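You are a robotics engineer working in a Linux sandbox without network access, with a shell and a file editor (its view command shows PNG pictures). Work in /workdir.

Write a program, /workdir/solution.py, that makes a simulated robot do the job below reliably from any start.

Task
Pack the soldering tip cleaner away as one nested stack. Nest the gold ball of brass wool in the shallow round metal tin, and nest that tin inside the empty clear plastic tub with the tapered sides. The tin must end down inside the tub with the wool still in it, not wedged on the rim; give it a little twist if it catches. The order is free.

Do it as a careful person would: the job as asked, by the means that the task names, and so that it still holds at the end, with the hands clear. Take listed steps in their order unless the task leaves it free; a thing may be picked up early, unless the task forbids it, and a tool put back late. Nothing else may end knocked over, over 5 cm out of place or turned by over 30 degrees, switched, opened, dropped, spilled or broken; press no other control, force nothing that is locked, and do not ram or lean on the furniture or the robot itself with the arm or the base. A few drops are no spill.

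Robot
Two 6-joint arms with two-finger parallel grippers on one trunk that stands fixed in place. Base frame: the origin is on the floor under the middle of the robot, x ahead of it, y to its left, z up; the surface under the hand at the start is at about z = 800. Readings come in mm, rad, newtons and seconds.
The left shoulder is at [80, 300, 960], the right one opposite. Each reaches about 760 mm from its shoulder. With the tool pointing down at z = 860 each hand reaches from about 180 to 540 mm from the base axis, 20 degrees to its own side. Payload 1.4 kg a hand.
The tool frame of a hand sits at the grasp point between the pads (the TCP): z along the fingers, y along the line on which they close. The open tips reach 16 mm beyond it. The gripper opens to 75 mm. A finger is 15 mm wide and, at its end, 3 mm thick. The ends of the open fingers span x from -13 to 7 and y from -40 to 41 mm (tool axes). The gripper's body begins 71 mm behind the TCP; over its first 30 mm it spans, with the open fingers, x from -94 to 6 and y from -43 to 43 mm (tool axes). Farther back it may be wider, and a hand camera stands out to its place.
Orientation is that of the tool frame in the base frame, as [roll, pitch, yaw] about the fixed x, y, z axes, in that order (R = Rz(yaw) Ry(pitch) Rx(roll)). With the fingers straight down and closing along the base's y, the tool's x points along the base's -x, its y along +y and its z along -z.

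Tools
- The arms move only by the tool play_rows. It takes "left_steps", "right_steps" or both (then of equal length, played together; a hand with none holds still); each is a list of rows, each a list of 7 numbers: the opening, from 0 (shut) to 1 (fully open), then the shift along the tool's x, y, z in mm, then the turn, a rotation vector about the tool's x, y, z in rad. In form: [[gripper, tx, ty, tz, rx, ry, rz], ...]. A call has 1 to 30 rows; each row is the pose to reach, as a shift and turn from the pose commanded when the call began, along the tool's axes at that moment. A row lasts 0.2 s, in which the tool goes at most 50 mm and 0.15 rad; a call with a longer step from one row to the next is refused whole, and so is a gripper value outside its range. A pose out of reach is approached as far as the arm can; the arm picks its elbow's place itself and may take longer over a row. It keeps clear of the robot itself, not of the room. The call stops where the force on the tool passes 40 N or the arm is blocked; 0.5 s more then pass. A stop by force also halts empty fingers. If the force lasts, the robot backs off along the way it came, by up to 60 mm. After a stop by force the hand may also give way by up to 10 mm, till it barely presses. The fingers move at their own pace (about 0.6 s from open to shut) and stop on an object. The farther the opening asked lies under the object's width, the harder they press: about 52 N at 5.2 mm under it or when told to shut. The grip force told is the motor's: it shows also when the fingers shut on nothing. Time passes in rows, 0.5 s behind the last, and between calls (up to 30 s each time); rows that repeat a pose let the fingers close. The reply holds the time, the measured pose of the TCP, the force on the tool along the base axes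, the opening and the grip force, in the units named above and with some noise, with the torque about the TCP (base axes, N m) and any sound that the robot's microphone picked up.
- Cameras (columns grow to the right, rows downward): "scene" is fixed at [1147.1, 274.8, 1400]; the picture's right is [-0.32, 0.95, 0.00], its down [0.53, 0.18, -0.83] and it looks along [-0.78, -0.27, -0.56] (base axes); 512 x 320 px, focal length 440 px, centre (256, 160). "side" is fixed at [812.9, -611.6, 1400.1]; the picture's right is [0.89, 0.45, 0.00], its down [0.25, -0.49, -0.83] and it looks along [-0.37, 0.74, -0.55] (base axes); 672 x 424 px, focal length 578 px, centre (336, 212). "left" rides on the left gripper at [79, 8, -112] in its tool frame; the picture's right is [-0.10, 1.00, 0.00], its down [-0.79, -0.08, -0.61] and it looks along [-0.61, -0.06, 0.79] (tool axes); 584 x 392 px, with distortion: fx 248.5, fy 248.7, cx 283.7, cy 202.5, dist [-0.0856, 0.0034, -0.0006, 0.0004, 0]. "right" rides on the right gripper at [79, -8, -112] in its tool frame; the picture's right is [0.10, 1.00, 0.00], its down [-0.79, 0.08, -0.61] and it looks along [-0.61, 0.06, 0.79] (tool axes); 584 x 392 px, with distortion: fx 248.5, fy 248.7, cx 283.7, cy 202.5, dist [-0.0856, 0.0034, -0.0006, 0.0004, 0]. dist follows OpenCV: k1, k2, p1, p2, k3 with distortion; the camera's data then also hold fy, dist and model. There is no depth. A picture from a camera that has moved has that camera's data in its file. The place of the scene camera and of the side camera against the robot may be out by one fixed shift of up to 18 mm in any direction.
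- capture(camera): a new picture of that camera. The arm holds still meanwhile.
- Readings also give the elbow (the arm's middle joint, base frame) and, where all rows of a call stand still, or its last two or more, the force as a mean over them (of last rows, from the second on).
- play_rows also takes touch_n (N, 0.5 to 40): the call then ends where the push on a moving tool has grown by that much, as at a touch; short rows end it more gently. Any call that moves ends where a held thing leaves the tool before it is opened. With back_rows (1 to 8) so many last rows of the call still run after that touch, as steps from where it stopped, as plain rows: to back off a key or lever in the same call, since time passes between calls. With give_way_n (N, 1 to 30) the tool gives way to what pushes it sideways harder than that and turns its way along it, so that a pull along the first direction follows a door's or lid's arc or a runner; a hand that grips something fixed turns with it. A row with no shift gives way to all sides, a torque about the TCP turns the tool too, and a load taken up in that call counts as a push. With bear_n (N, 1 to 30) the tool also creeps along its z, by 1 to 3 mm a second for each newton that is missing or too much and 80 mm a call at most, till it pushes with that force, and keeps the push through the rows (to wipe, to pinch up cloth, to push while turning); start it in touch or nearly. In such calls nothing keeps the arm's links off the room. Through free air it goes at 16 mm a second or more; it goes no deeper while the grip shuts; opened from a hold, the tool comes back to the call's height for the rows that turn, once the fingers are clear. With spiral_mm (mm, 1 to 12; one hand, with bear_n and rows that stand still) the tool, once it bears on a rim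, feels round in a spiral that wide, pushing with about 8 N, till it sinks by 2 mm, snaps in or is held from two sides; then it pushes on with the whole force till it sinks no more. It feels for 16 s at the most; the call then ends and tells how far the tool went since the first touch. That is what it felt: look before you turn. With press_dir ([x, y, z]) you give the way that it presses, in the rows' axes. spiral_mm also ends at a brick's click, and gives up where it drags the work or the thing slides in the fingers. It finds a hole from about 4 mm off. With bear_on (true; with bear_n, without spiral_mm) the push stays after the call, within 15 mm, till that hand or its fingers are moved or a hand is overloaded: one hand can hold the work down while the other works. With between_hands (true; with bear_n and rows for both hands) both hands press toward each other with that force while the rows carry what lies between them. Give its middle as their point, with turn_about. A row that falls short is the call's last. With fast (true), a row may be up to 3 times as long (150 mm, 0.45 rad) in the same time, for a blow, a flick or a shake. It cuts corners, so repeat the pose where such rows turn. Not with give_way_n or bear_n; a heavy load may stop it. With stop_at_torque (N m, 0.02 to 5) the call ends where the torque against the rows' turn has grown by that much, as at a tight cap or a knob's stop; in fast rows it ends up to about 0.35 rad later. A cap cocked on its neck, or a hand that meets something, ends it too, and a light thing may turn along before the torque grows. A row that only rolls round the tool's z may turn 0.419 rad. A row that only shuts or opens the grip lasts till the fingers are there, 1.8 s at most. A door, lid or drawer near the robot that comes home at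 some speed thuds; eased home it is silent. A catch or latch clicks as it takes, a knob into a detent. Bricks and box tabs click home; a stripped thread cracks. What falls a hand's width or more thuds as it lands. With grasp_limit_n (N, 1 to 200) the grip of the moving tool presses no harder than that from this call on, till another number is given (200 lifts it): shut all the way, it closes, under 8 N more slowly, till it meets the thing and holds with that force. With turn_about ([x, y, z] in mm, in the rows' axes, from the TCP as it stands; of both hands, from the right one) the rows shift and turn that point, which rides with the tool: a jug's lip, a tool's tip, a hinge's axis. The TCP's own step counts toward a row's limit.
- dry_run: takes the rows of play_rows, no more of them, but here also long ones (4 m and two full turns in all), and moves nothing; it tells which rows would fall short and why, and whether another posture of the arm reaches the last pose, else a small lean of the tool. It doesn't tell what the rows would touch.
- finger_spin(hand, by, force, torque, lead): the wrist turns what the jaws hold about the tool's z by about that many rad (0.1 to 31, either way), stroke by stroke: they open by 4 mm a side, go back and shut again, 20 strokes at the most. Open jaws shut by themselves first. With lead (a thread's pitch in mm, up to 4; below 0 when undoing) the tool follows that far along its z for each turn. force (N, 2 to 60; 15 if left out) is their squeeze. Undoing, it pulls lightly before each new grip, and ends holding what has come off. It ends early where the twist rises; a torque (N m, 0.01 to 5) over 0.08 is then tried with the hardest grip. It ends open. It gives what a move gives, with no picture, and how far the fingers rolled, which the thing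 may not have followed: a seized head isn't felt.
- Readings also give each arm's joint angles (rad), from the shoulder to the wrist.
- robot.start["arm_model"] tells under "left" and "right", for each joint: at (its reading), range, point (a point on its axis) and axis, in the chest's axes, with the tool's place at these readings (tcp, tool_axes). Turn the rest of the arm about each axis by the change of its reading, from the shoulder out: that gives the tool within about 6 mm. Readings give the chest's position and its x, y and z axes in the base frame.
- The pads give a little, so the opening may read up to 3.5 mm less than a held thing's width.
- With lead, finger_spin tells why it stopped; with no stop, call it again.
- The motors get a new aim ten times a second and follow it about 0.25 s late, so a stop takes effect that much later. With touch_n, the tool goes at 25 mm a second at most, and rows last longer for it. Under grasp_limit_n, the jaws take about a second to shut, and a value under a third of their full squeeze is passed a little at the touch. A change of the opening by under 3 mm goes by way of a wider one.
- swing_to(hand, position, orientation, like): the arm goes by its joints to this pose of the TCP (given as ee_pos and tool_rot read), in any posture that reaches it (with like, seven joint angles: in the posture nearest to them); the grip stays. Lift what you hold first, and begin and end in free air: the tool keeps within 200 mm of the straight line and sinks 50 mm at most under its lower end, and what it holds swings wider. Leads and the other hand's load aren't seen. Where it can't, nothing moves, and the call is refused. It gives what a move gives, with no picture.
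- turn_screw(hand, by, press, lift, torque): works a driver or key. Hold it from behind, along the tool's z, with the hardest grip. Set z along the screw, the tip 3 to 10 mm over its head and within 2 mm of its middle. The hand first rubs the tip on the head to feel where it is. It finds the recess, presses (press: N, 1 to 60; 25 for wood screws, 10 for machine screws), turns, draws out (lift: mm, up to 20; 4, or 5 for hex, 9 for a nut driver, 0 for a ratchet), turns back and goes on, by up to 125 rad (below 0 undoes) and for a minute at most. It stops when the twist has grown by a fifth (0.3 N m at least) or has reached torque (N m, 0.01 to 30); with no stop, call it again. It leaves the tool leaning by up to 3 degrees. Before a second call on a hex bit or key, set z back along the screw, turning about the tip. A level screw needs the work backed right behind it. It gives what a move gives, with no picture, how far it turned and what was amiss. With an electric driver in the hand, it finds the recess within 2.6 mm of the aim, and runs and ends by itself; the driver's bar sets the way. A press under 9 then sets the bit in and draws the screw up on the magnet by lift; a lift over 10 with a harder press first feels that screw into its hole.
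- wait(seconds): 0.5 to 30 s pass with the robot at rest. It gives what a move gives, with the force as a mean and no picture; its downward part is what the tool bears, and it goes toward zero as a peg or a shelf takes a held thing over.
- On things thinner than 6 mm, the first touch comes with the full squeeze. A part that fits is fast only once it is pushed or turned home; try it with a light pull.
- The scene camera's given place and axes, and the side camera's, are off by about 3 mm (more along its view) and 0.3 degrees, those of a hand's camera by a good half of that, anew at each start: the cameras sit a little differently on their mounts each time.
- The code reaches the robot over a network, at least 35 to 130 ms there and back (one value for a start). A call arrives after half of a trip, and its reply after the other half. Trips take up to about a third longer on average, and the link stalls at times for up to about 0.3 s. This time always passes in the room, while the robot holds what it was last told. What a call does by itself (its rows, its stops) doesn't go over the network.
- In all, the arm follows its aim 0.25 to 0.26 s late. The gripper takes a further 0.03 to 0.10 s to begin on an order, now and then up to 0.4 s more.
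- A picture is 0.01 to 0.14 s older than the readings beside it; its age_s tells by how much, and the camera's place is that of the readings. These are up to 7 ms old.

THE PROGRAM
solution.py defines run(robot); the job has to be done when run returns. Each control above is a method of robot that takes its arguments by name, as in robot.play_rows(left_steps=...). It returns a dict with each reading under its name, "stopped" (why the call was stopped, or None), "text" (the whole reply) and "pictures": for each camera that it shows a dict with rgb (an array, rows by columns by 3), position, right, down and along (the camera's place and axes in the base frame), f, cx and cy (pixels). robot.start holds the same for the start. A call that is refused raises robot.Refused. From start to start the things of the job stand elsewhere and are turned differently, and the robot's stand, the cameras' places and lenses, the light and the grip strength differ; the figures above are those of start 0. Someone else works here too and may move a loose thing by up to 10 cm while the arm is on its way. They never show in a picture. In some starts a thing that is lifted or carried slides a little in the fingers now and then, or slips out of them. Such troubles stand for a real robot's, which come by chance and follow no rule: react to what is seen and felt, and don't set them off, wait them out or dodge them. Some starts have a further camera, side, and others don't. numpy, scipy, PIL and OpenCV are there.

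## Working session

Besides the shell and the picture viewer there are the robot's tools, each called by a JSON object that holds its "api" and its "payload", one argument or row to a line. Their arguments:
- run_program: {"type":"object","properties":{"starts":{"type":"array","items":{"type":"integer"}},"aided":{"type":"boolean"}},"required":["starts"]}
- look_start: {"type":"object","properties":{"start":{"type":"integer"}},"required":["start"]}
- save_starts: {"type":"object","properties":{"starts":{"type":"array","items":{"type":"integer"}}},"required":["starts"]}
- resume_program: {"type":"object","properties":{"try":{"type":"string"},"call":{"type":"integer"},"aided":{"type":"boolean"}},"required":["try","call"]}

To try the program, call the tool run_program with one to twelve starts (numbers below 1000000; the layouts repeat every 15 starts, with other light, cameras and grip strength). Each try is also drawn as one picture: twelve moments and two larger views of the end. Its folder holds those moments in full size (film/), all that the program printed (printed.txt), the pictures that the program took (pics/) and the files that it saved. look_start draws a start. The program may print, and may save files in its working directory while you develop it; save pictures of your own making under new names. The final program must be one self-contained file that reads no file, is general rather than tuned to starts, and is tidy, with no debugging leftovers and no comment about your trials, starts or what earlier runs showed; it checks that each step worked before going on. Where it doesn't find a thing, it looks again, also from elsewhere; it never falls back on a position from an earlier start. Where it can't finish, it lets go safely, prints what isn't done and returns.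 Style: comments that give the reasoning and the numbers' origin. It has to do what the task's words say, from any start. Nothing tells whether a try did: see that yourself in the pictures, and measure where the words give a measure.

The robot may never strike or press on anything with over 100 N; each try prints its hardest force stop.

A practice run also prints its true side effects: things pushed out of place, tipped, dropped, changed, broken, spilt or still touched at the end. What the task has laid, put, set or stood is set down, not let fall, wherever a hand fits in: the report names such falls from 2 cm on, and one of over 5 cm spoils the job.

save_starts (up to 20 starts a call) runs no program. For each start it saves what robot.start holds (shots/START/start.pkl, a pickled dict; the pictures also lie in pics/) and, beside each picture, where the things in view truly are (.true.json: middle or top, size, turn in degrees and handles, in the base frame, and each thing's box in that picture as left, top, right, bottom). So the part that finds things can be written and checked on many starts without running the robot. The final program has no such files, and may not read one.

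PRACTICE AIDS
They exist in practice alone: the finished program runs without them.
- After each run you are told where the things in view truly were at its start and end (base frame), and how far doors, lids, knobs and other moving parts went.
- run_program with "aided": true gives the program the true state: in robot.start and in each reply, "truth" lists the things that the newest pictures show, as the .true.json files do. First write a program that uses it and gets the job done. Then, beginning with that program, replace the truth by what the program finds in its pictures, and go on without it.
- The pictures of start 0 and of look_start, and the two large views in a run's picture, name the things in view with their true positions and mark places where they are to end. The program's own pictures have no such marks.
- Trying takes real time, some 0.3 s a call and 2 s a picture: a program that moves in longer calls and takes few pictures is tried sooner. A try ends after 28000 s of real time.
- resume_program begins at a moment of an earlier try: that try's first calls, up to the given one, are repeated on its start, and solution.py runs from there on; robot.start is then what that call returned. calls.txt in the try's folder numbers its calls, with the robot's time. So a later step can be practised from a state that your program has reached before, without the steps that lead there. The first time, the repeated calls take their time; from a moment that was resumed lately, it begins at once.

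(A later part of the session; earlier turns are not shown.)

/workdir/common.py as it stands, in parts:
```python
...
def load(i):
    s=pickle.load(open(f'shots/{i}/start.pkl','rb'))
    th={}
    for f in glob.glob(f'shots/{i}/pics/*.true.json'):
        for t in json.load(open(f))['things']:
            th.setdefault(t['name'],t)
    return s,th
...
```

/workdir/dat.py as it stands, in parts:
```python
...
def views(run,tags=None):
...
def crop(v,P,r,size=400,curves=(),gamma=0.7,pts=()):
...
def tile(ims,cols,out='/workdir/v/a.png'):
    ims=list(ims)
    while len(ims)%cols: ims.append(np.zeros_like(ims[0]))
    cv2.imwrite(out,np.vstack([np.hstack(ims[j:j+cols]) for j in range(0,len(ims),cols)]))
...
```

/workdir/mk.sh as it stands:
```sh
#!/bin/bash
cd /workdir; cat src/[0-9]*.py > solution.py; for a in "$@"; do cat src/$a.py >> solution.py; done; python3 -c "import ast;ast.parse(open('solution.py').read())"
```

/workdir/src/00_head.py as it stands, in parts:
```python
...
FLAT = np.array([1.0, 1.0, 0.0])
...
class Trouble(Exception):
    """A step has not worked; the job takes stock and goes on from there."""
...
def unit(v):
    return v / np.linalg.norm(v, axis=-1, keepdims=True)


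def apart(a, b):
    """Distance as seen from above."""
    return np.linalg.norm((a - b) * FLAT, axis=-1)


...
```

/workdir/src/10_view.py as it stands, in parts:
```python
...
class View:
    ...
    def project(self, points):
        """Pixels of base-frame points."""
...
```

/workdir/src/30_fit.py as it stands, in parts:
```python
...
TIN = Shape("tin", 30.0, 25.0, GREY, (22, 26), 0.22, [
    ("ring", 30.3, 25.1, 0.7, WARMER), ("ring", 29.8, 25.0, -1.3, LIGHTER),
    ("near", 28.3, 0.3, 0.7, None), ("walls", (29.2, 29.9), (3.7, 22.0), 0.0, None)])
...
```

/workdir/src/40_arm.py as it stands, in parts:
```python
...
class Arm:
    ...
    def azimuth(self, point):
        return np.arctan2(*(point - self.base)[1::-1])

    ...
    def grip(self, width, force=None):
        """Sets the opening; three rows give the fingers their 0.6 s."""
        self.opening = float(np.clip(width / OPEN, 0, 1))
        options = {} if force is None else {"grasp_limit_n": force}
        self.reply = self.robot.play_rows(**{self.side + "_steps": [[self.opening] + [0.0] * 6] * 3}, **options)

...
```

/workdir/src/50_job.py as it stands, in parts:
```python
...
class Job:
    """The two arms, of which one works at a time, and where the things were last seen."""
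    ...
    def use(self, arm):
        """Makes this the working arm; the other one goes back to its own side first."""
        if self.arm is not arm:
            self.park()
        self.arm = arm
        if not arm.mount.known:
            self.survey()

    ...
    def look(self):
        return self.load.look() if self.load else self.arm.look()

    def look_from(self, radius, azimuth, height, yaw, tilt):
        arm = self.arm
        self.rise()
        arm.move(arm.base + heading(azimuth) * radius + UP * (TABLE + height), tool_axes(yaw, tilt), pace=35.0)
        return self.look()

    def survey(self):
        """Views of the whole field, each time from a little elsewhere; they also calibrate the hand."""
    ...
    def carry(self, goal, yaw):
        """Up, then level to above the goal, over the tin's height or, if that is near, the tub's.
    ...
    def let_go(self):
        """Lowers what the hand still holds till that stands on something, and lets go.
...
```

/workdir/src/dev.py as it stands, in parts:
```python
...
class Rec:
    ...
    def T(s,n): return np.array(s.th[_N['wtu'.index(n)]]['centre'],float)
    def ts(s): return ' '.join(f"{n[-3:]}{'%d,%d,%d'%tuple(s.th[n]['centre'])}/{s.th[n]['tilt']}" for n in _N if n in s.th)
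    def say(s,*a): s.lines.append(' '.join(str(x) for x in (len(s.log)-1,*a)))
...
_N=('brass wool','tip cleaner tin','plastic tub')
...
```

View /workdir/runs/027_start52/film.png

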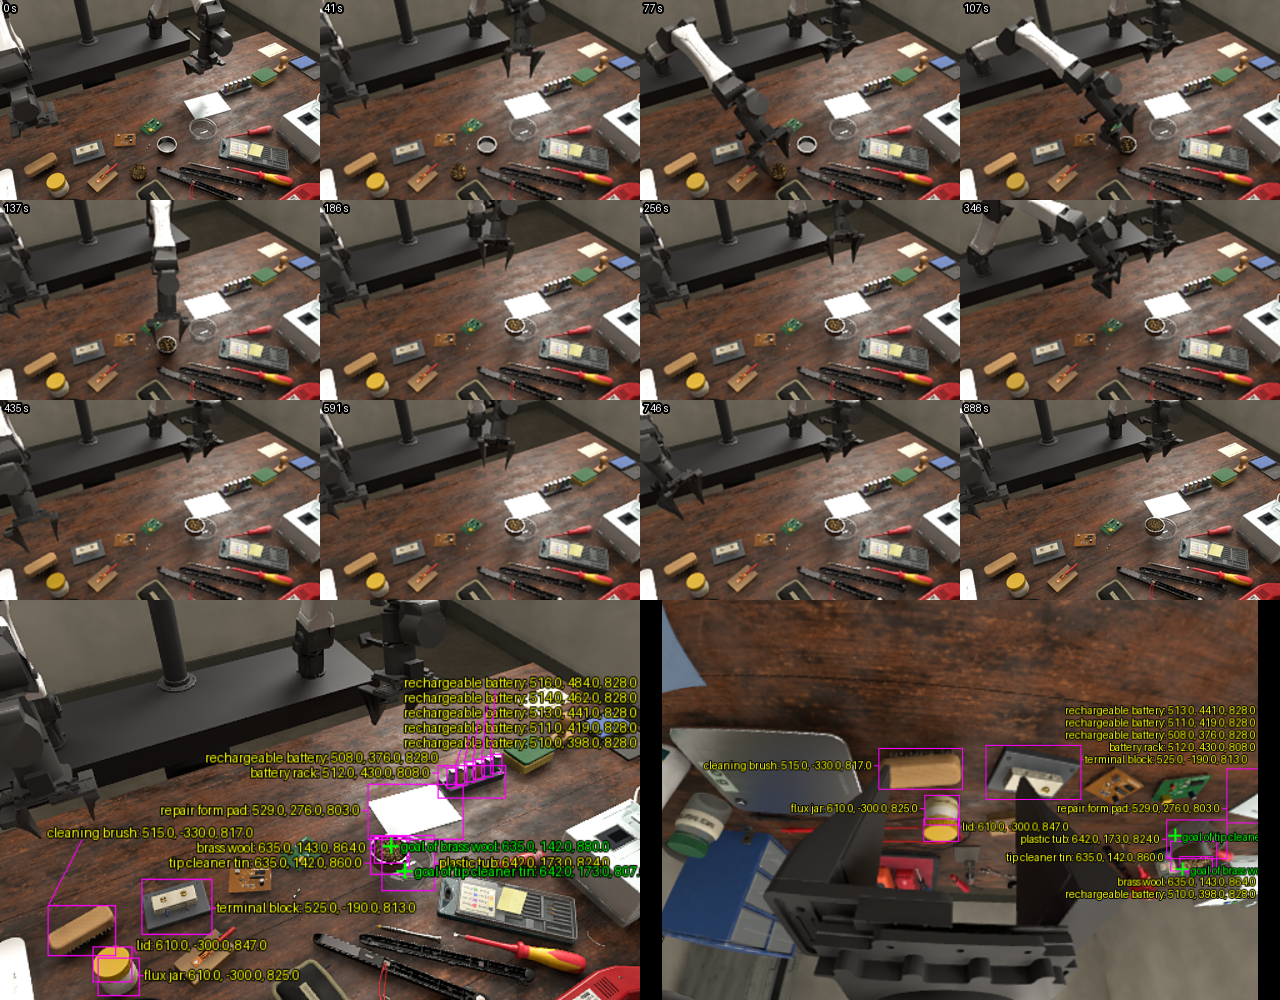

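```bash
cd /workdir && cat > t27.py <<'E'
from dat import *
V=[v for v in views('runs/027_start47') if v.i>36]
sel=[v for v in V if v.i in (40,42,44,46,51,53,55,57,71,73,75,77,81,83,85,88,90,97,106)]
ims=[]
for v in sel:
    im=crop(v,v.T['w']+[4,-3,2],55,210,gamma=1.0); cv2.putText(im,str(v.i)+v.side[0],(3,200),0,0.5,(0,255,0),1); ims.append(im)
    p=v.project(v.T['w']+[4,-3,13]).astype(int)
    if 0<p[0]<580 and 0<p[1]<390: print(v.i,v.rgb[p[1]-3:p[1]+4,p[0]-3:p[0]+4].reshape(-1,3).mean(0).round(),np.median(v.rgb[v.free>0],0))
tile(ims,6)
E
python3 t27.py
```

```text
40 [226. 174. 104.] [103.  69.  53.]
42 [186. 140.  78.] [89. 59. 45.]
44 [210. 161.  98.] [95. 65. 50.]
46 [155. 115.  68.] [110.  76.  60.]
51 [73. 50. 22.] [95. 66. 49.]
53 [46. 31.  8.] [84. 58. 43.]
55 [82. 57. 27.] [97. 71. 56.]
57 [86. 62. 33.] [109.  80.  66.]
71 [135.  98.  57.] [95. 66. 55.]
73 [216. 163.  92.] [105.  74.  57.]
75 [106.  77.  44.] [104.  73.  57.]
77 [73. 52. 27.] [113.  80.  65.]
81 [210. 161.  94.] [92. 66. 51.]
83 [130.  94.  53.] [86. 64. 50.]
85 [79. 56. 27.] [111.  78.  58.]
88 [63. 44. 19.] [102.  71.  55.]
90 [64. 46. 23.] [102.  71.  54.]
97 [72. 53. 31.] [109.  77.  57.]
106 [70. 54. 37.] [98. 69. 48.]
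```

View /workdir/v/a.png

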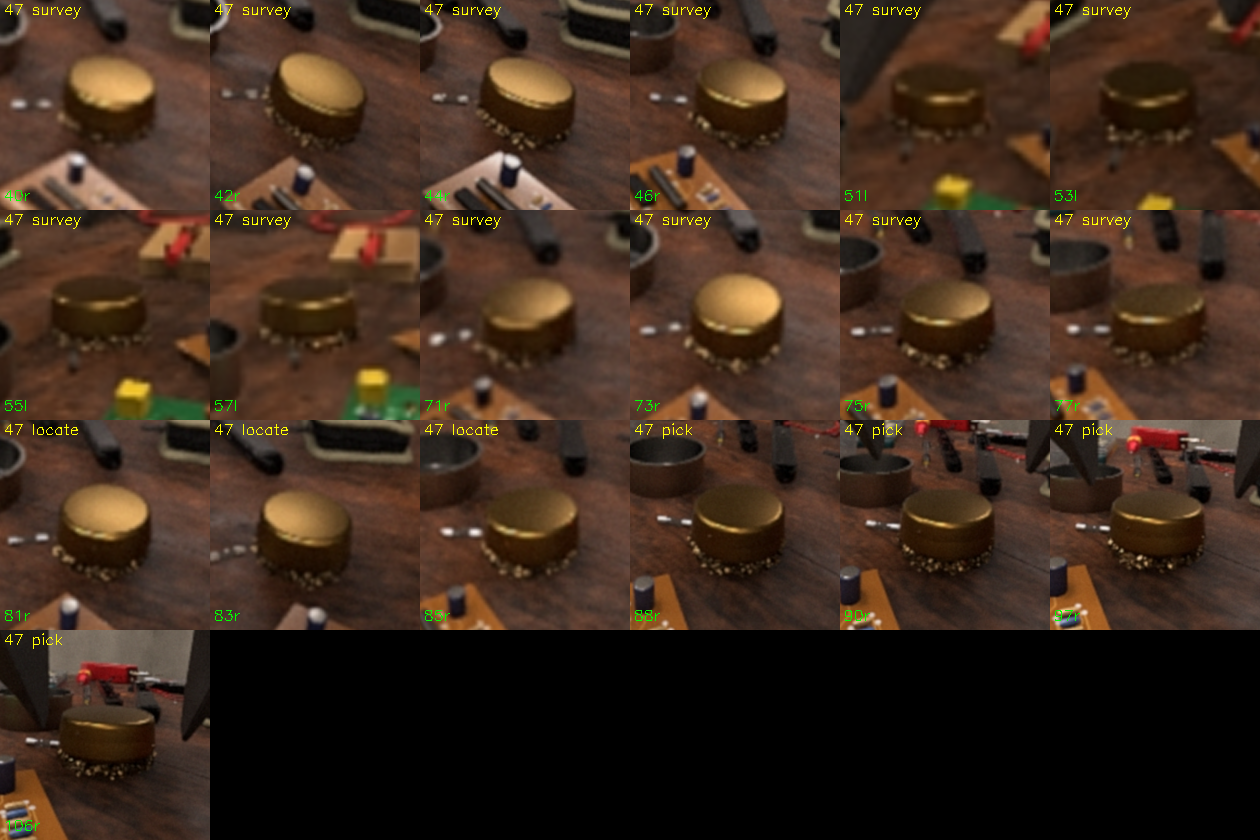

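```bash
cd /workdir && cat > src/exp_drop.py <<'E'

import random as _random
class _Done(Exception): pass
_aim0=Job.aim
def _odd():
    w,t,u=(R.T(k) for k in 'wtu'); tw,tt=(R.th[n]['tilt'] for n in _N[:2])
    return tw>12 or tt>12 or t[2]>818 or (w[2]>815 and apart(w,t)>6) or w[2]>823
def _aim(s,vessel,yaw,ahead):
    if (vessel is TIN)!=(s.mode=='w') or s.drops>=4: return _aim0(s,vessel,yaw,ahead)
    s.drops+=1
    goal=s.places[vessel]; d=_random.uniform(*(DW if vessel is TIN else DT))
    s.carry(goal+unit((s.load.foot-goal)*FLAT)*d,yaw); s.arm.look()
    d=apart(R.T(s.mode),R.T('t' if vessel is TIN else 'u')); z=R.T(s.mode)[2]
    s.arm.grip(s.arm.width+6); s.load=None; s.let_go(); s.survey()
    print('DROP',s.mode,'d %.0f z %.0f'%(d,z),R.ts()); R.say('DROP',s.mode,'d %.0f z %.0f'%(d,z),R.ts())
    if _odd():
        for k in range(2):
            if k: 
                other=[a for a in s.arms if a is not s.arm][0]; known=other.mount.known; s.use(other)
                if known: s.survey()
            for p in [R.T('w')]+([R.T('t')] if apart(R.T('w'),R.T('t'))>70 and s.mode=='t' else []):
                arm=s.arm; az,rad=arm.azimuth(p),np.clip(apart(p,arm.base)-80,330,560)
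                for aside in (0.0,0.15,-0.15): s.look_from(rad,az+aside,150,az-1.5*aside,0.7)
        raise _Done()
    raise Trouble('dropped')
Job.aim=_aim
_init1=Job.__init__
def _init2(s,robot):
    _init1(s,robot); s.drops=0; s.mode=MODE
Job.__init__=_init2
_run1=run
def run(robot):
    try: _run1(robot)
    except _Done: pass
MODE='t'; DW=(10,46); DT=(16,66)
E
./mk.sh dev exp_drop
```

```text
(no output)
```

{"api": "run_program", "payload": {
  "starts": [15,16,19,21,23,24,25,26,29],
  "aided": true
}}

```text
start 15: the program ran to its end; ended at 228 s after 169 calls; force stops 0; side effects: none; picture: runs/028_start15/film.png
truly, at the start (base frame, mm): brass wool middle [623.0, -120.0, 813.0], turned -136.0 degrees; tip cleaner tin middle [630.0, 0.0, 812.0], turned -90.0 degrees; plastic tub middle [642.0, 123.0, 824.0], turned -137.0 degrees; rechargeable battery middle [508.0, 326.0, 828.0], turned -15.0 degrees; rechargeable battery middle [510.0, 348.0, 828.0], turned -38.0 degrees; cross-head terminal screw middle [523.0, -256.0, 828.0], turned to 0.0 degrees (shut 0.0, open 340.0); rechargeable battery middle [511.0, 369.0, 828.0], turned -61.0 degrees; cleaning brush middle [515.0, -380.0, 817.0], turned -78.0 degrees; rechargeable battery middle [513.0, 391.0, 828.0], turned -84.0 degrees; terminal block middle [525.0, -240.0, 813.0], turned -97.0 degrees; slotted terminal screw middle [527.0, -224.0, 828.0], turned to 0.0 degrees (shut 0.0, open 340.0); battery rack middle [512.0, 380.0, 808.0], turned -94.0 degrees; rechargeable battery middle [514.0, 412.0, 828.0], turned -107.0 degrees; repair form pad middle [529.0, 226.0, 803.0], turned -97.0 degrees; rechargeable battery middle [516.0, 434.0, 828.0], turned -130.0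 degrees; lid middle [610.0, -350.0, 847.0], turned -120.0 degrees
truly, at the end (base frame, mm): brass wool middle [630.0, 97.0, 864.0], turned -109.0 degrees; tip cleaner tin middle [629.0, 97.0, 860.0], turned -83.0 degrees; plastic tub middle [642.0, 123.0, 824.0], turned -137.0 degrees; lamp driver board middle [525.0, -10.0, 809.0], turned -71.0 degrees; sooted glass fuse middle [596.0, -58.0, 803.0], turned -55.0 degrees; radio board middle [535.0, -115.0, 809.0], turned -114.0 degrees; rechargeable battery middle [508.0, 326.0, 828.0], turned -15.0 degrees; rechargeable battery middle [510.0, 348.0, 828.0], turned -38.0 degrees; rechargeable battery middle [511.0, 369.0, 828.0], turned -61.0 degrees; rechargeable battery middle [513.0, 391.0, 828.0], turned -84.0 degrees; battery rack middle [512.0, 380.0, 808.0], turned -94.0 degrees; rechargeable battery middle [514.0, 412.0, 828.0], turned -107.0 degrees; repair form pad middle [529.0, 226.0, 803.0], turned -97.0 degrees; stripped cable end middle [631.0, -207.0, 820.0], turned -70.0 degrees; slotted terminal screw middle [527.0, -224.0, 828.0], turned to 0.0 degrees (shut 0.0, open 340.0); rechargeable battery middle [516.0, 434.0, 828.0], turned -130.0 degrees
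truly, parts that move: cross-head terminal screw turns from 0 (shut) to 340 (open) degrees: 0 at the start, 0 to 0 on the way, 0 at the end; slotted terminal screw turns from 0 (shut) to 340 (open) degrees: 0 at the start, 0 to 0 on the way, 0 at the end; pouch zip slides from 0 (shut) to 110 (open) mm: 0 at the start, 0 to 0 on the way, 0 at the end; bit case latch turns from 0 (shut) to 75 (open) degrees: 0 at the start, 0 to 0 on the way, 0 at the end; bit case lid turns from 0 (shut) to 150 (open) degrees: -0 at the start, -0 to -0 on the way, -0 at the end
T: the left arm was stopped: stopped in row 9 (left hand): the held thing
DROP t d 29 z 874 ool630,97,864/0 tin629,97,860/0 tub642,123,824/0

start 16: the program ran to its end; ended at 179 s after 130 calls; force stops 0; side effects: brass wool tipped; picture: runs/028_start16/film.png
truly, at the start (base frame, mm): brass wool middle [650.0, -60.0, 813.0], turned -90.0 degrees; tip cleaner tin middle [612.0, 38.0, 812.0], turned 103.0 degrees; plastic tub middle [642.0, 173.0, 824.0], turned -137.0 degrees; cleaning brush middle [515.0, -330.0, 817.0], turned -78.0 degrees; rechargeable battery middle [508.0, 376.0, 828.0], turned -15.0 degrees; repair form pad middle [529.0, 276.0, 803.0], turned -97.0 degrees; rechargeable battery middle [510.0, 398.0, 828.0], turned -38.0 degrees; cross-head terminal screw middle [523.0, -206.0, 828.0], turned to 0.0 degrees (shut 0.0, open 340.0); rechargeable battery middle [511.0, 419.0, 828.0], turned -61.0 degrees; terminal block middle [525.0, -190.0, 813.0], turned -97.0 degrees; slotted terminal screw middle [527.0, -174.0, 828.0], turned to 0.0 degrees (shut 0.0, open 340.0); battery rack middle [512.0, 430.0, 808.0], turned -94.0 degrees; rechargeable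 battery middle [513.0, 441.0, 828.0], turned -84.0 degrees; rechargeable battery middle [514.0, 462.0, 828.0], turned -107.0 degrees; lid middle [610.0, -300.0, 847.0], turned -120.0 degrees; flux jar middle [610.0, -300.0, 825.0], turned -120.0 degrees
truly, at the end (base frame, mm): brass wool middle [608.0, 47.0, 813.0], turned 34.0 degrees; tip cleaner tin middle [608.0, 48.0, 817.0], turned -146.0 degrees; plastic tub middle [642.0, 173.0, 824.0], turned -137.0 degrees; radio board middle [535.0, -65.0, 809.0], turned -114.0 degrees; stripped cable end middle [631.0, -157.0, 820.0], turned -70.0 degrees; slotted terminal screw middle [527.0, -174.0, 828.0], turned to 0.0 degrees (shut 0.0, open 340.0); sooted glass fuse middle [596.0, -8.0, 803.0], turned -55.0 degrees; cross-head terminal screw middle [523.0, -206.0, 828.0], turned to 0.0 degrees (shut 0.0, open 340.0); rechargeable battery middle [508.0, 376.0, 828.0], turned -15.0 degrees; terminal block middle [525.0, -190.0, 813.0], turned -97.0 degrees; cable lug block middle [640.0, -180.0, 812.0], turned -70.0 degrees; lamp driver board middle [525.0, 40.0, 809.0], turned -71.0 degrees; rechargeable battery middle [510.0, 398.0, 828.0], turned -38.0 degrees; repair form pad middle [529.0, 276.0, 803.0], turned -97.0 degrees; rechargeable battery middle [511.0, 419.0, 828.0], turned -61.0 degrees; pouch zip middle [742.0, -37.0, 817.0], slid to 0.0 (shut 0.0, open 110.0)
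truly, parts that move: cross-head terminal screw turns from 0 (shut) to 340 (open) degrees: 0 at the start, 0 to 0 on the way, 0 at the end; slotted terminal screw turns from 0 (shut) to 340 (open) degrees: 0 at the start, 0 to 0 on the way, 0 at the end; pouch zip slides from 0 (shut) to 110 (open) mm: 0 at the start, 0 to 0 on the way, 0 at the end; tool pouch lid turns from 0 (shut) to 160 (open) degrees: -0 at the start, -0 to -0 on the way, -0 at the end
DROP t d 49 z 879 ool608,47,813/180 tin608,48,817/180 tub642,173,824/0

start 19: the program ran to its end; ended at 221 s after 158 calls; force stops 0; side effects: brass wool tipped; picture: runs/028_start19/film.png
truly, at the start (base frame, mm): brass wool middle [681.0, -78.0, 813.0], turned -85.0 degrees; tip cleaner tin middle [630.0, 50.0, 812.0], turned -90.0 degrees; plastic tub middle [642.0, 173.0, 824.0], turned -137.0 degrees; cleaning brush middle [515.0, -330.0, 817.0], turned -78.0 degrees; rechargeable battery middle [508.0, 376.0, 828.0], turned -15.0 degrees; repair form pad middle [529.0, 276.0, 803.0], turned -97.0 degrees; rechargeable battery middle [510.0, 398.0, 828.0], turned -38.0 degrees; cross-head terminal screw middle [523.0, -206.0, 828.0], turned to 0.0 degrees (shut 0.0, open 340.0); rechargeable battery middle [511.0, 419.0, 828.0], turned -61.0 degrees; terminal block middle [525.0, -190.0, 813.0], turned -97.0 degrees; slotted terminal screw middle [527.0, -174.0, 828.0], turned to 0.0 degrees (shut 0.0, open 340.0); battery rack middle [512.0, 430.0, 808.0], turned -94.0 degrees; rechargeable battery middle [513.0, 441.0, 828.0], turned -84.0 degrees; lid middle [610.0, -300.0, 847.0], turned -120.0 degrees; rechargeable battery middle [514.0, 462.0, 828.0], turned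 -107.0 degrees; flux jar middle [610.0, -300.0, 825.0], turned -120.0 degrees
truly, at the end (base frame, mm): brass wool middle [564.0, 19.0, 825.0], turned -147.0 degrees; tip cleaner tin middle [627.0, 91.0, 830.0], turned -12.0 degrees; plastic tub middle [647.0, 174.0, 824.0], turned -142.0 degrees; radio board middle [535.0, -65.0, 809.0], turned -114.0 degrees; sooted glass fuse middle [596.0, -8.0, 803.0], turned -55.0 degrees; slotted terminal screw middle [527.0, -174.0, 828.0], turned to 0.0 degrees (shut 0.0, open 340.0); stripped cable end middle [631.0, -157.0, 820.0], turned -70.0 degrees; lamp driver board middle [525.0, 40.0, 809.0], turned -71.0 degrees; rechargeable battery middle [508.0, 376.0, 828.0], turned -15.0 degrees; cross-head terminal screw middle [523.0, -206.0, 828.0], turned to 0.0 degrees (shut 0.0, open 340.0); terminal block middle [525.0, -190.0, 813.0], turned -97.0 degrees; rechargeable battery middle [510.0, 398.0, 828.0], turned -38.0 degrees; repair form pad middle [529.0, 276.0, 803.0], turned -97.0 degrees; cable lug block middle [640.0, -180.0, 812.0], turned -70.0 degrees; rechargeable battery middle [511.0, 419.0, 828.0], turned -61.0 degrees; rechargeable battery middle [513.0, 441.0, 828.0], turned -84.0 degrees
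truly, parts that move: cross-head terminal screw turns from 0 (shut) to 340 (open) degrees: 0 at the start, 0 to 0 on the way, 0 at the end; slotted terminal screw turns from 0 (shut) to 340 (open) degrees: 0 at the start, 0 to 0 on the way, 0 at the end; pouch zip slides from 0 (shut) to 110 (open) mm: 0 at the start, 0 to 0 on the way, 0 at the end; tool pouch lid turns from 0 (shut) to 160 (open) degrees: -0 at the start, -0 to -0 on the way, -0 at the end; bit case lid turns from 0 (shut) to 150 (open) degrees: -0 at the start, -0 to -0 on the way, -0 at the end; bit case latch turns from 0 (shut) to 75 (open) degrees: 0 at the start, 0 to 0 on the way, 0 at the end
DROP t d 43 z 886 ool564,19,825/40 tin627,91,830/90 tub647,174,824/0

start 21: the program ran to its end; ended at 183 s after 140 calls; force stops 0; side effects: brass wool tipped; picture: runs/028_start21/film.png
truly, at the start (base frame, mm): brass wool middle [663.0, -119.0, 813.0], turned 1.0 degrees; tip cleaner tin middle [670.0, 5.0, 812.0], turned 94.0 degrees; plastic tub middle [692.0, 123.0, 824.0], turned -137.0 degrees; rechargeable battery middle [558.0, 326.0, 828.0], turned -15.0 degrees; rechargeable battery middle [560.0, 348.0, 828.0], turned -38.0 degrees; rechargeable battery middle [561.0, 369.0, 828.0], turned -61.0 degrees; cleaning brush middle [565.0, -380.0, 817.0], turned -78.0 degrees; rechargeable battery middle [563.0, 391.0, 828.0], turned -84.0 degrees; battery rack middle [562.0, 380.0, 808.0], turned -94.0 degrees; terminal block middle [575.0, -240.0, 813.0], turned -97.0 degrees; rechargeable battery middle [564.0, 412.0, 828.0], turned -107.0 degrees; repair form pad middle [579.0, 226.0, 803.0], turned -97.0 degrees; rechargeable battery middle [566.0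, 434.0, 828.0], turned -130.0 degrees; lid middle [660.0, -350.0, 847.0], turned -120.0 degrees; flux jar middle [660.0, -350.0, 825.0], turned -120.0 degrees; radio board middle [585.0, -115.0, 809.0], turned -114.0 degrees
truly, at the end (base frame, mm): brass wool middle [682.0, -24.0, 813.0], turned -20.0 degrees; tip cleaner tin middle [682.0, 52.0, 830.0], turned 176.0 degrees; plastic tub middle [692.0, 123.0, 824.0], turned -137.0 degrees; radio board middle [585.0, -115.0, 809.0], turned -114.0 degrees; sooted glass fuse middle [646.0, -58.0, 803.0], turned -55.0 degrees; lamp driver board middle [575.0, -10.0, 809.0], turned -71.0 degrees; slotted terminal screw middle [577.0, -224.0, 828.0], turned to 0.0 degrees (shut 0.0, open 340.0); stripped cable end middle [681.0, -207.0, 820.0], turned -70.0 degrees; cross-head terminal screw middle [573.0, -256.0, 828.0], turned to 0.0 degrees (shut 0.0, open 340.0); terminal block middle [575.0, -240.0, 813.0], turned -97.0 degrees; rechargeable battery middle [558.0, 326.0, 828.0], turned -15.0 degrees; rechargeable battery middle [560.0, 348.0, 828.0], turned -38.0 degrees; rechargeable battery middle [561.0, 369.0, 828.0], turned -61.0 degrees; cable lug block middle [690.0, -230.0, 812.0], turned -70.0 degrees; rechargeable battery middle [563.0, 391.0, 828.0], turned -84.0 degrees; battery rack middle [562.0, 380.0, 808.0], turned -94.0 degrees
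truly, parts that move: slotted terminal screw turns from 0 (shut) to 340 (open) degrees: 0 at the start, 0 to 0 on the way, 0 at the end; cross-head terminal screw turns from 0 (shut) to 340 (open) degrees: 0 at the start, 0 to 0 on the way, 0 at the end; pouch zip slides from 0 (shut) to 110 (open) mm: 0 at the start, 0 to 0 on the way, 0 at the end; tool pouch lid turns from 0 (shut) to 160 (open) degrees: -0 at the start, -0 to -0 on the way, -0 at the end; bit case latch turns from 0 (shut) to 75 (open) degrees: 0 at the start, 0 to 0 on the way, 0 at the end; bit case lid turns from 0 (shut) to 150 (open) degrees: -0 at the start, -0 to -0 on the way, -0 at the end
DROP t d 64 z 892 ool682,-24,813/180 tin682,52,830/90 tub692,123,824/0

start 23: the program ran to its end; ended at 167 s after 128 calls; force stops 0; side effects: brass wool tipped; picture: runs/028_start23/film.png
truly, at the start (base frame, mm): brass wool middle [623.0, -115.0, 813.0], turned -57.0 degrees; tip cleaner tin middle [617.0, 13.0, 812.0], turned -81.0 degrees; plastic tub middle [642.0, 123.0, 824.0], turned -137.0 degrees; rechargeable battery middle [508.0, 326.0, 828.0], turned -15.0 degrees; rechargeable battery middle [510.0, 348.0, 828.0], turned -38.0 degrees; rechargeable battery middle [511.0, 369.0, 828.0], turned -61.0 degrees; cross-head terminal screw middle [523.0, -256.0, 828.0], turned to 0.0 degrees (shut 0.0, open 340.0); cleaning brush middle [515.0, -380.0, 817.0], turned -78.0 degrees; rechargeable battery middle [513.0, 391.0, 828.0], turned -84.0 degrees; battery rack middle [512.0, 380.0, 808.0], turned -94.0 degrees; terminal block middle [525.0, -240.0, 813.0], turned -97.0 degrees; slotted terminal screw middle [527.0, -224.0, 828.0], turned to 0.0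 degrees (shut 0.0, open 340.0); repair form pad middle [529.0, 226.0, 803.0], turned -97.0 degrees; lid middle [610.0, -350.0, 847.0], turned -120.0 degrees; flux jar middle [610.0, -350.0, 825.0], turned -120.0 degrees; radio board middle [535.0, -115.0, 809.0], turned -114.0 degrees
truly, at the end (base frame, mm): brass wool middle [613.0, 3.0, 813.0], turned 10.0 degrees; tip cleaner tin middle [613.0, 3.0, 817.0], turned 40.0 degrees; plastic tub middle [642.0, 126.0, 824.0], turned -144.0 degrees; radio board middle [535.0, -115.0, 809.0], turned -114.0 degrees; sooted glass fuse middle [596.0, -58.0, 803.0], turned -55.0 degrees; rechargeable battery middle [508.0, 326.0, 828.0], turned -15.0 degrees; stripped cable end middle [631.0, -207.0, 820.0], turned -70.0 degrees; slotted terminal screw middle [527.0, -224.0, 828.0], turned to 0.0 degrees (shut 0.0, open 340.0); lamp driver board middle [525.0, -10.0, 809.0], turned -71.0 degrees; cross-head terminal screw middle [523.0, -256.0, 828.0], turned to 0.0 degrees (shut 0.0, open 340.0); cable lug block middle [640.0, -230.0, 812.0], turned -70.0 degrees; terminal block middle [525.0, -240.0, 813.0], turned -97.0 degrees; battery rack middle [512.0, 380.0, 808.0], turned -94.0 degrees; repair form pad middle [529.0, 226.0, 803.0], turned -97.0 degrees; pouch zip middle [742.0, -87.0, 817.0], slid to 0.0 (shut 0.0, open 110.0); tool pouch lid middle [804.0, -122.0, 832.0], turned to -0.0 degrees (shut 0.0, open 160.0)
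truly, parts that move: cross-head terminal screw turns from 0 (shut) to 340 (open) degrees: 0 at the start, 0 to 0 on the way, 0 at the end; slotted terminal screw turns from 0 (shut) to 340 (open) degrees: 0 at the start, 0 to 0 on the way, 0 at the end; pouch zip slides from 0 (shut) to 110 (open) mm: 0 at the start, 0 to 0 on the way, 0 at the end; bit case latch turns from 0 (shut) to 75 (open) degrees: 0 at the start, 0 to 0 on the way, 0 at the end; bit case lid turns from 0 (shut) to 150 (open) degrees: -0 at the start, -0 to -0 on the way, -0 at the end; tool pouch lid turns from 0 (shut) to 160 (open) degrees: -0 at the start, -0 to -0 on the way, -0 at the end
DROP t d 45 z 890 ool613,3,813/180 tin613,3,817/180 tub642,126,824/0

start 24: the program ran to its end; ended at 183 s after 128 calls; force stops 0; side effects: none; picture: runs/028_start24/film.png
truly, at the start (base frame, mm): brass wool middle [655.0, -72.0, 813.0], turned -93.0 degrees; tip cleaner tin middle [630.0, 50.0, 812.0], turned -90.0 degrees; plastic tub middle [642.0, 173.0, 824.0], turned -137.0 degrees; cleaning brush middle [515.0, -330.0, 817.0], turned -78.0 degrees; rechargeable battery middle [508.0, 376.0, 828.0], turned -15.0 degrees; repair form pad middle [529.0, 276.0, 803.0], turned -97.0 degrees; rechargeable battery middle [510.0, 398.0, 828.0], turned -38.0 degrees; cross-head terminal screw middle [523.0, -206.0, 828.0], turned to 0.0 degrees (shut 0.0, open 340.0); rechargeable battery middle [511.0, 419.0, 828.0], turned -61.0 degrees; terminal block middle [525.0, -190.0, 813.0], turned -97.0 degrees; slotted terminal screw middle [527.0, -174.0, 828.0], turned to 0.0 degrees (shut 0.0, open 340.0); battery rack middle [512.0, 430.0, 808.0], turned -94.0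 degrees; rechargeable battery middle [513.0, 441.0, 828.0], turned -84.0 degrees; rechargeable battery middle [514.0, 462.0, 828.0], turned -107.0 degrees; lid middle [610.0, -300.0, 847.0], turned -120.0 degrees; flux jar middle [610.0, -300.0, 825.0], turned -120.0 degrees
truly, at the end (base frame, mm): brass wool middle [633.0, 146.0, 864.0], turned -8.0 degrees; tip cleaner tin middle [633.0, 146.0, 860.0], turned -78.0 degrees; plastic tub middle [642.0, 173.0, 824.0], turned -137.0 degrees; radio board middle [535.0, -65.0, 809.0], turned -114.0 degrees; sooted glass fuse middle [596.0, -8.0, 803.0], turned -55.0 degrees; lamp driver board middle [525.0, 40.0, 809.0], turned -71.0 degrees; rechargeable battery middle [508.0, 376.0, 828.0], turned -15.0 degrees; slotted terminal screw middle [527.0, -174.0, 828.0], turned to 0.0 degrees (shut 0.0, open 340.0); rechargeable battery middle [510.0, 398.0, 828.0], turned -38.0 degrees; stripped cable end middle [631.0, -157.0, 820.0], turned -70.0 degrees; repair form pad middle [529.0, 276.0, 803.0], turned -97.0 degrees; rechargeable battery middle [511.0, 419.0, 828.0], turned -61.0 degrees; terminal block middle [525.0, -190.0, 813.0], turned -97.0 degrees; cross-head terminal screw middle [523.0, -206.0, 828.0], turned to 0.0 degrees (shut 0.0, open 340.0); rechargeable battery middle [513.0, 441.0, 828.0], turned -84.0 degrees; battery rack middle [512.0, 430.0, 808.0], turned -94.0 degrees
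truly, parts that move: cross-head terminal screw turns from 0 (shut) to 340 (open) degrees: 0 at the start, 0 to 0 on the way, 0 at the end; slotted terminal screw turns from 0 (shut) to 340 (open) degrees: 0 at the start, 0 to 0 on the way, 0 at the end; pouch zip slides from 0 (shut) to 110 (open) mm: 0 at the start, 0 to 0 on the way, 0 at the end; tool pouch lid turns from 0 (shut) to 160 (open) degrees: -0 at the start, -0 to -0 on the way, -0 at the end; bit case latch turns from 0 (shut) to 75 (open) degrees: 0 at the start, 0 to 0 on the way, 0 at the end; bit case lid turns from 0 (shut) to 150 (open) degrees: -0 at the start, -0 to -0 on the way, -0 at the end
DROP t d 28 z 878 ool633,146,864/0 tin633,146,860/0 tub642,173,824/0

start 25: the program ran to its end; ended at 249 s after 191 calls; force stops 0; side effects: brass wool tipped; parts tub was pushed out of place; picture: runs/028_start25/film.png
truly, at the start (base frame, mm): brass wool middle [659.0, 1.0, 813.0], turned 178.0 degrees; tip cleaner tin middle [575.0, 79.0, 812.0], turned -3.0 degrees; plastic tub middle [692.0, 123.0, 824.0], turned -137.0 degrees; rechargeable battery middle [558.0, 326.0, 828.0], turned -15.0 degrees; rechargeable battery middle [560.0, 348.0, 828.0], turned -38.0 degrees; rechargeable battery middle [561.0, 369.0, 828.0], turned -61.0 degrees; cross-head terminal screw middle [573.0, -256.0, 828.0], turned to 0.0 degrees (shut 0.0, open 340.0); cleaning brush middle [565.0, -380.0, 817.0], turned -78.0 degrees; rechargeable battery middle [563.0, 391.0, 828.0], turned -84.0 degrees; battery rack middle [562.0, 380.0, 808.0], turned -94.0 degrees; terminal block middle [575.0, -240.0, 813.0], turned -97.0 degrees; rechargeable battery middle [564.0, 412.0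, 828.0], turned -107.0 degrees; repair form pad middle [579.0, 226.0, 803.0], turned -97.0 degrees; rechargeable battery middle [566.0, 434.0, 828.0], turned -130.0 degrees; lid middle [660.0, -350.0, 847.0], turned -120.0 degrees; flux jar middle [660.0, -350.0, 825.0], turned -120.0 degrees
truly, at the end (base frame, mm): brass wool middle [590.0, 140.0, 816.0], turned -45.0 degrees; tip cleaner tin middle [676.0, 91.0, 812.0], turned -7.0 degrees; plastic tub middle [756.0, 62.0, 824.0], turned -144.0 degrees; radio board middle [585.0, -115.0, 809.0], turned -114.0 degrees; lamp driver board middle [575.0, -10.0, 809.0], turned -71.0 degrees; sooted glass fuse middle [646.0, -58.0, 803.0], turned -55.0 degrees; slotted terminal screw middle [577.0, -224.0, 828.0], turned to 0.0 degrees (shut 0.0, open 340.0); rechargeable battery middle [558.0, 326.0, 828.0], turned -15.0 degrees; rechargeable battery middle [560.0, 348.0, 828.0], turned -38.0 degrees; stripped cable end middle [681.0, -207.0, 820.0], turned -70.0 degrees; terminal block middle [575.0, -240.0, 813.0], turned -97.0 degrees; rechargeable battery middle [561.0, 369.0, 828.0], turned -61.0 degrees; cross-head terminal screw middle [573.0, -256.0, 828.0], turned to 0.0 degrees (shut 0.0, open 340.0); rechargeable battery middle [563.0, 391.0, 828.0], turned -84.0 degrees; battery rack middle [562.0, 380.0, 808.0], turned -94.0 degrees; rechargeable battery middle [564.0, 412.0, 828.0], turned -107.0 degrees
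truly, parts that move: cross-head terminal screw turns from 0 (shut) to 340 (open) degrees: 0 at the start, 0 to 0 on the way, 0 at the end; slotted terminal screw turns from 0 (shut) to 340 (open) degrees: 0 at the start, 0 to 0 on the way, 0 at the end; pouch zip slides from 0 (shut) to 110 (open) mm: 0 at the start, 0 to 0 on the way, 0 at the end; bit case latch turns from 0 (shut) to 75 (open) degrees: 0 at the start, 0 to 0 on the way, 0 at the end; bit case lid turns from 0 (shut) to 150 (open) degrees: -0 at the start, -0 to -0 on the way, -0 at the end
DROP t d 73 z 877 ool624,101,817/0 tin624,101,812/0 tub692,123,824/0
T: dropped
DROP t d 63 z 878 ool590,140,816/160 tin676,91,812/0 tub756,62,824/0

start 26: the program ran to its end; ended at 211 s after 146 calls; force stops 0; side effects: none; picture: runs/028_start26/film.png
truly, at the start (base frame, mm): brass wool middle [650.0, -110.0, 813.0], turned -90.0 degrees; tip cleaner tin middle [614.0, 8.0, 812.0], turned -24.0 degrees; plastic tub middle [642.0, 123.0, 824.0], turned -137.0 degrees; rechargeable battery middle [508.0, 326.0, 828.0], turned -15.0 degrees; rechargeable battery middle [510.0, 348.0, 828.0], turned -38.0 degrees; rechargeable battery middle [511.0, 369.0, 828.0], turned -61.0 degrees; cross-head terminal screw middle [523.0, -256.0, 828.0], turned to 0.0 degrees (shut 0.0, open 340.0); cleaning brush middle [515.0, -380.0, 817.0], turned -78.0 degrees; rechargeable battery middle [513.0, 391.0, 828.0], turned -84.0 degrees; battery rack middle [512.0, 380.0, 808.0], turned -94.0 degrees; terminal block middle [525.0, -240.0, 813.0], turned -97.0 degrees; slotted terminal screw middle [527.0, -224.0, 828.0], turned to 0.0 degrees (shut 0.0, open 340.0); repair form pad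 middle [529.0, 226.0, 803.0], turned -97.0 degrees; rechargeable battery middle [514.0, 412.0, 828.0], turned -107.0 degrees; rechargeable battery middle [516.0, 434.0, 828.0], turned -130.0 degrees; lid middle [610.0, -350.0, 847.0], turned -120.0 degrees
truly, at the end (base frame, mm): brass wool middle [639.0, 109.0, 821.0], turned -59.0 degrees; tip cleaner tin middle [639.0, 110.0, 816.0], turned 2.0 degrees; plastic tub middle [639.0, 115.0, 824.0], turned -137.0 degrees; rechargeable battery middle [508.0, 326.0, 828.0], turned -15.0 degrees; rechargeable battery middle [510.0, 348.0, 828.0], turned -38.0 degrees; rechargeable battery middle [511.0, 369.0, 828.0], turned -61.0 degrees; cross-head terminal screw middle [523.0, -256.0, 828.0], turned to 0.0 degrees (shut 0.0, open 340.0); rechargeable battery middle [513.0, 391.0, 828.0], turned -84.0 degrees; cleaning brush middle [515.0, -380.0, 817.0], turned -78.0 degrees; slotted terminal screw middle [527.0, -224.0, 828.0], turned to 0.0 degrees (shut 0.0, open 340.0); battery rack middle [512.0, 380.0, 808.0], turned -94.0 degrees; terminal block middle [525.0, -240.0, 813.0], turned -97.0 degrees; rechargeable battery middle [514.0, 412.0, 828.0], turned -107.0 degrees; repair form pad middle [529.0, 226.0, 803.0], turned -97.0 degrees; rechargeable battery middle [516.0, 434.0, 828.0], turned -130.0 degrees; lid middle [610.0, -350.0, 847.0], turned -120.0 degrees
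truly, parts that move: cross-head terminal screw turns from 0 (shut) to 340 (open) degrees: 0 at the start, 0 to 0 on the way, 0 at the end; slotted terminal screw turns from 0 (shut) to 340 (open) degrees: 0 at the start, 0 to 0 on the way, 0 at the end; pouch zip slides from 0 (shut) to 110 (open) mm: 0 at the start, 0 to 0 on the way, 0 at the end; tool pouch lid turns from 0 (shut) to 160 (open) degrees: -0 at the start, -0 to -0 on the way, -0 at the end; bit case latch turns from 0 (shut) to 75 (open) degrees: 0 at the start, 0 to 0 on the way, 0 at the end; bit case lid turns from 0 (shut) to 150 (open) degrees: -0 at the start, -0 to -0 on the way, -0 at the end
T: the wool has been moved
DROP t d 26 z 881 ool639,109,821/0 tin639,110,816/0 tub639,115,824/0
T: dropped
The wool is in the tin, and the tin is in the tub.

start 29: the program ran to its end; ended at 191 s after 145 calls; force stops 0; side effects: brass wool tipped; picture: runs/028_start29/film.png
truly, at the start (base frame, mm): brass wool middle [631.0, -62.0, 813.0], turned -2.0 degrees; tip cleaner tin middle [618.0, 49.0, 812.0], turned -91.0 degrees; plastic tub middle [642.0, 173.0, 824.0], turned -137.0 degrees; cleaning brush middle [515.0, -330.0, 817.0], turned -78.0 degrees; rechargeable battery middle [508.0, 376.0, 828.0], turned -15.0 degrees; repair form pad middle [529.0, 276.0, 803.0], turned -97.0 degrees; rechargeable battery middle [510.0, 398.0, 828.0], turned -38.0 degrees; cross-head terminal screw middle [523.0, -206.0, 828.0], turned to 0.0 degrees (shut 0.0, open 340.0); rechargeable battery middle [511.0, 419.0, 828.0], turned -61.0 degrees; terminal block middle [525.0, -190.0, 813.0], turned -97.0 degrees; battery rack middle [512.0, 430.0, 808.0], turned -94.0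 degrees; slotted terminal screw middle [527.0, -174.0, 828.0], turned to 0.0 degrees (shut 0.0, open 340.0); rechargeable battery middle [513.0, 441.0, 828.0], turned -84.0 degrees; rechargeable battery middle [514.0, 462.0, 828.0], turned -107.0 degrees; lid middle [610.0, -300.0, 847.0], turned -120.0 degrees; flux jar middle [610.0, -300.0, 825.0], turned -120.0 degrees
truly, at the end (base frame, mm): brass wool middle [602.0, 8.0, 813.0], turned -9.0 degrees; tip cleaner tin middle [686.0, 54.0, 830.0], turned 167.0 degrees; plastic tub middle [640.0, 172.0, 824.0], turned -138.0 degrees; stripped cable end middle [631.0, -157.0, 820.0], turned -70.0 degrees; slotted terminal screw middle [527.0, -174.0, 828.0], turned to 0.0 degrees (shut 0.0, open 340.0); radio board middle [535.0, -65.0, 809.0], turned -114.0 degrees; sooted glass fuse middle [573.0, -27.0, 803.0], turned -68.0 degrees; cross-head terminal screw middle [523.0, -206.0, 828.0], turned to 0.0 degrees (shut 0.0, open 340.0); cable lug block middle [640.0, -180.0, 812.0], turned -70.0 degrees; terminal block middle [525.0, -190.0, 813.0], turned -97.0 degrees; rechargeable battery middle [508.0, 376.0, 828.0], turned -15.0 degrees; rechargeable battery middle [510.0, 398.0, 828.0], turned -38.0 degrees; repair form pad middle [529.0, 276.0, 803.0], turned -97.0 degrees; lamp driver board middle [525.0, 40.0, 809.0], turned -71.0 degrees; rechargeable battery middle [511.0, 419.0, 828.0], turned -61.0 degrees; rechargeable battery middle [513.0, 441.0, 828.0], turned -84.0 degrees
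truly, parts that move: cross-head terminal screw turns from 0 (shut) to 340 (open) degrees: 0 at the start, 0 to 0 on the way, 0 at the end; slotted terminal screw turns from 0 (shut) to 340 (open) degrees: 0 at the start, 0 to 0 on the way, 0 at the end; pouch zip slides from 0 (shut) to 110 (open) mm: 0 at the start, 0 to 0 on the way, 0 at the end; bit case latch turns from 0 (shut) to 75 (open) degrees: 0 at the start, 0 to 0 on the way, 0 at the end; bit case lid turns from 0 (shut) to 150 (open) degrees: -0 at the start, -0 to -0 on the way, -0 at the end
DROP t d 33 z 883 ool602,8,813/180 tin686,54,830/90 tub640,172,824/0
```

```bash
cd /workdir && cat > t28.py <<'E'
from dat import *
ims=[]
for r in (15,16,19,21,23,25,29):
    V=views(f'runs/028_start{r}'); end=V[-1].T
    V=[v for v in V if all(np.abs(v.T[k]-end[k]).max()<1.5 for k in 'wtu')]
    S=[v for v in V if v.tag=='survey']; C=[v for v in V if v.tag!='survey']
    print(r,[(v.i,v.side[0],v.tag[:3]) for v in V])
    c=(end['w']+end['t'])/2; rad=max(60,apart(end['w'],end['t'])/2+45)
    o=[v for v in C if v.side!=C[0].side]
    for v in (S[0],S[3],C[0],S[4],S[7],o[0]):
        im=crop(v,c+[3,0,0],rad,215,gamma=0.75); cv2.putText(im,str(v.i)+v.side[0],(3,205),0,0.5,(0,255,0),1); ims.append(im)
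tile(ims,6)
E
python3 t28.py >/dev/null
```

```text
(no output)
```

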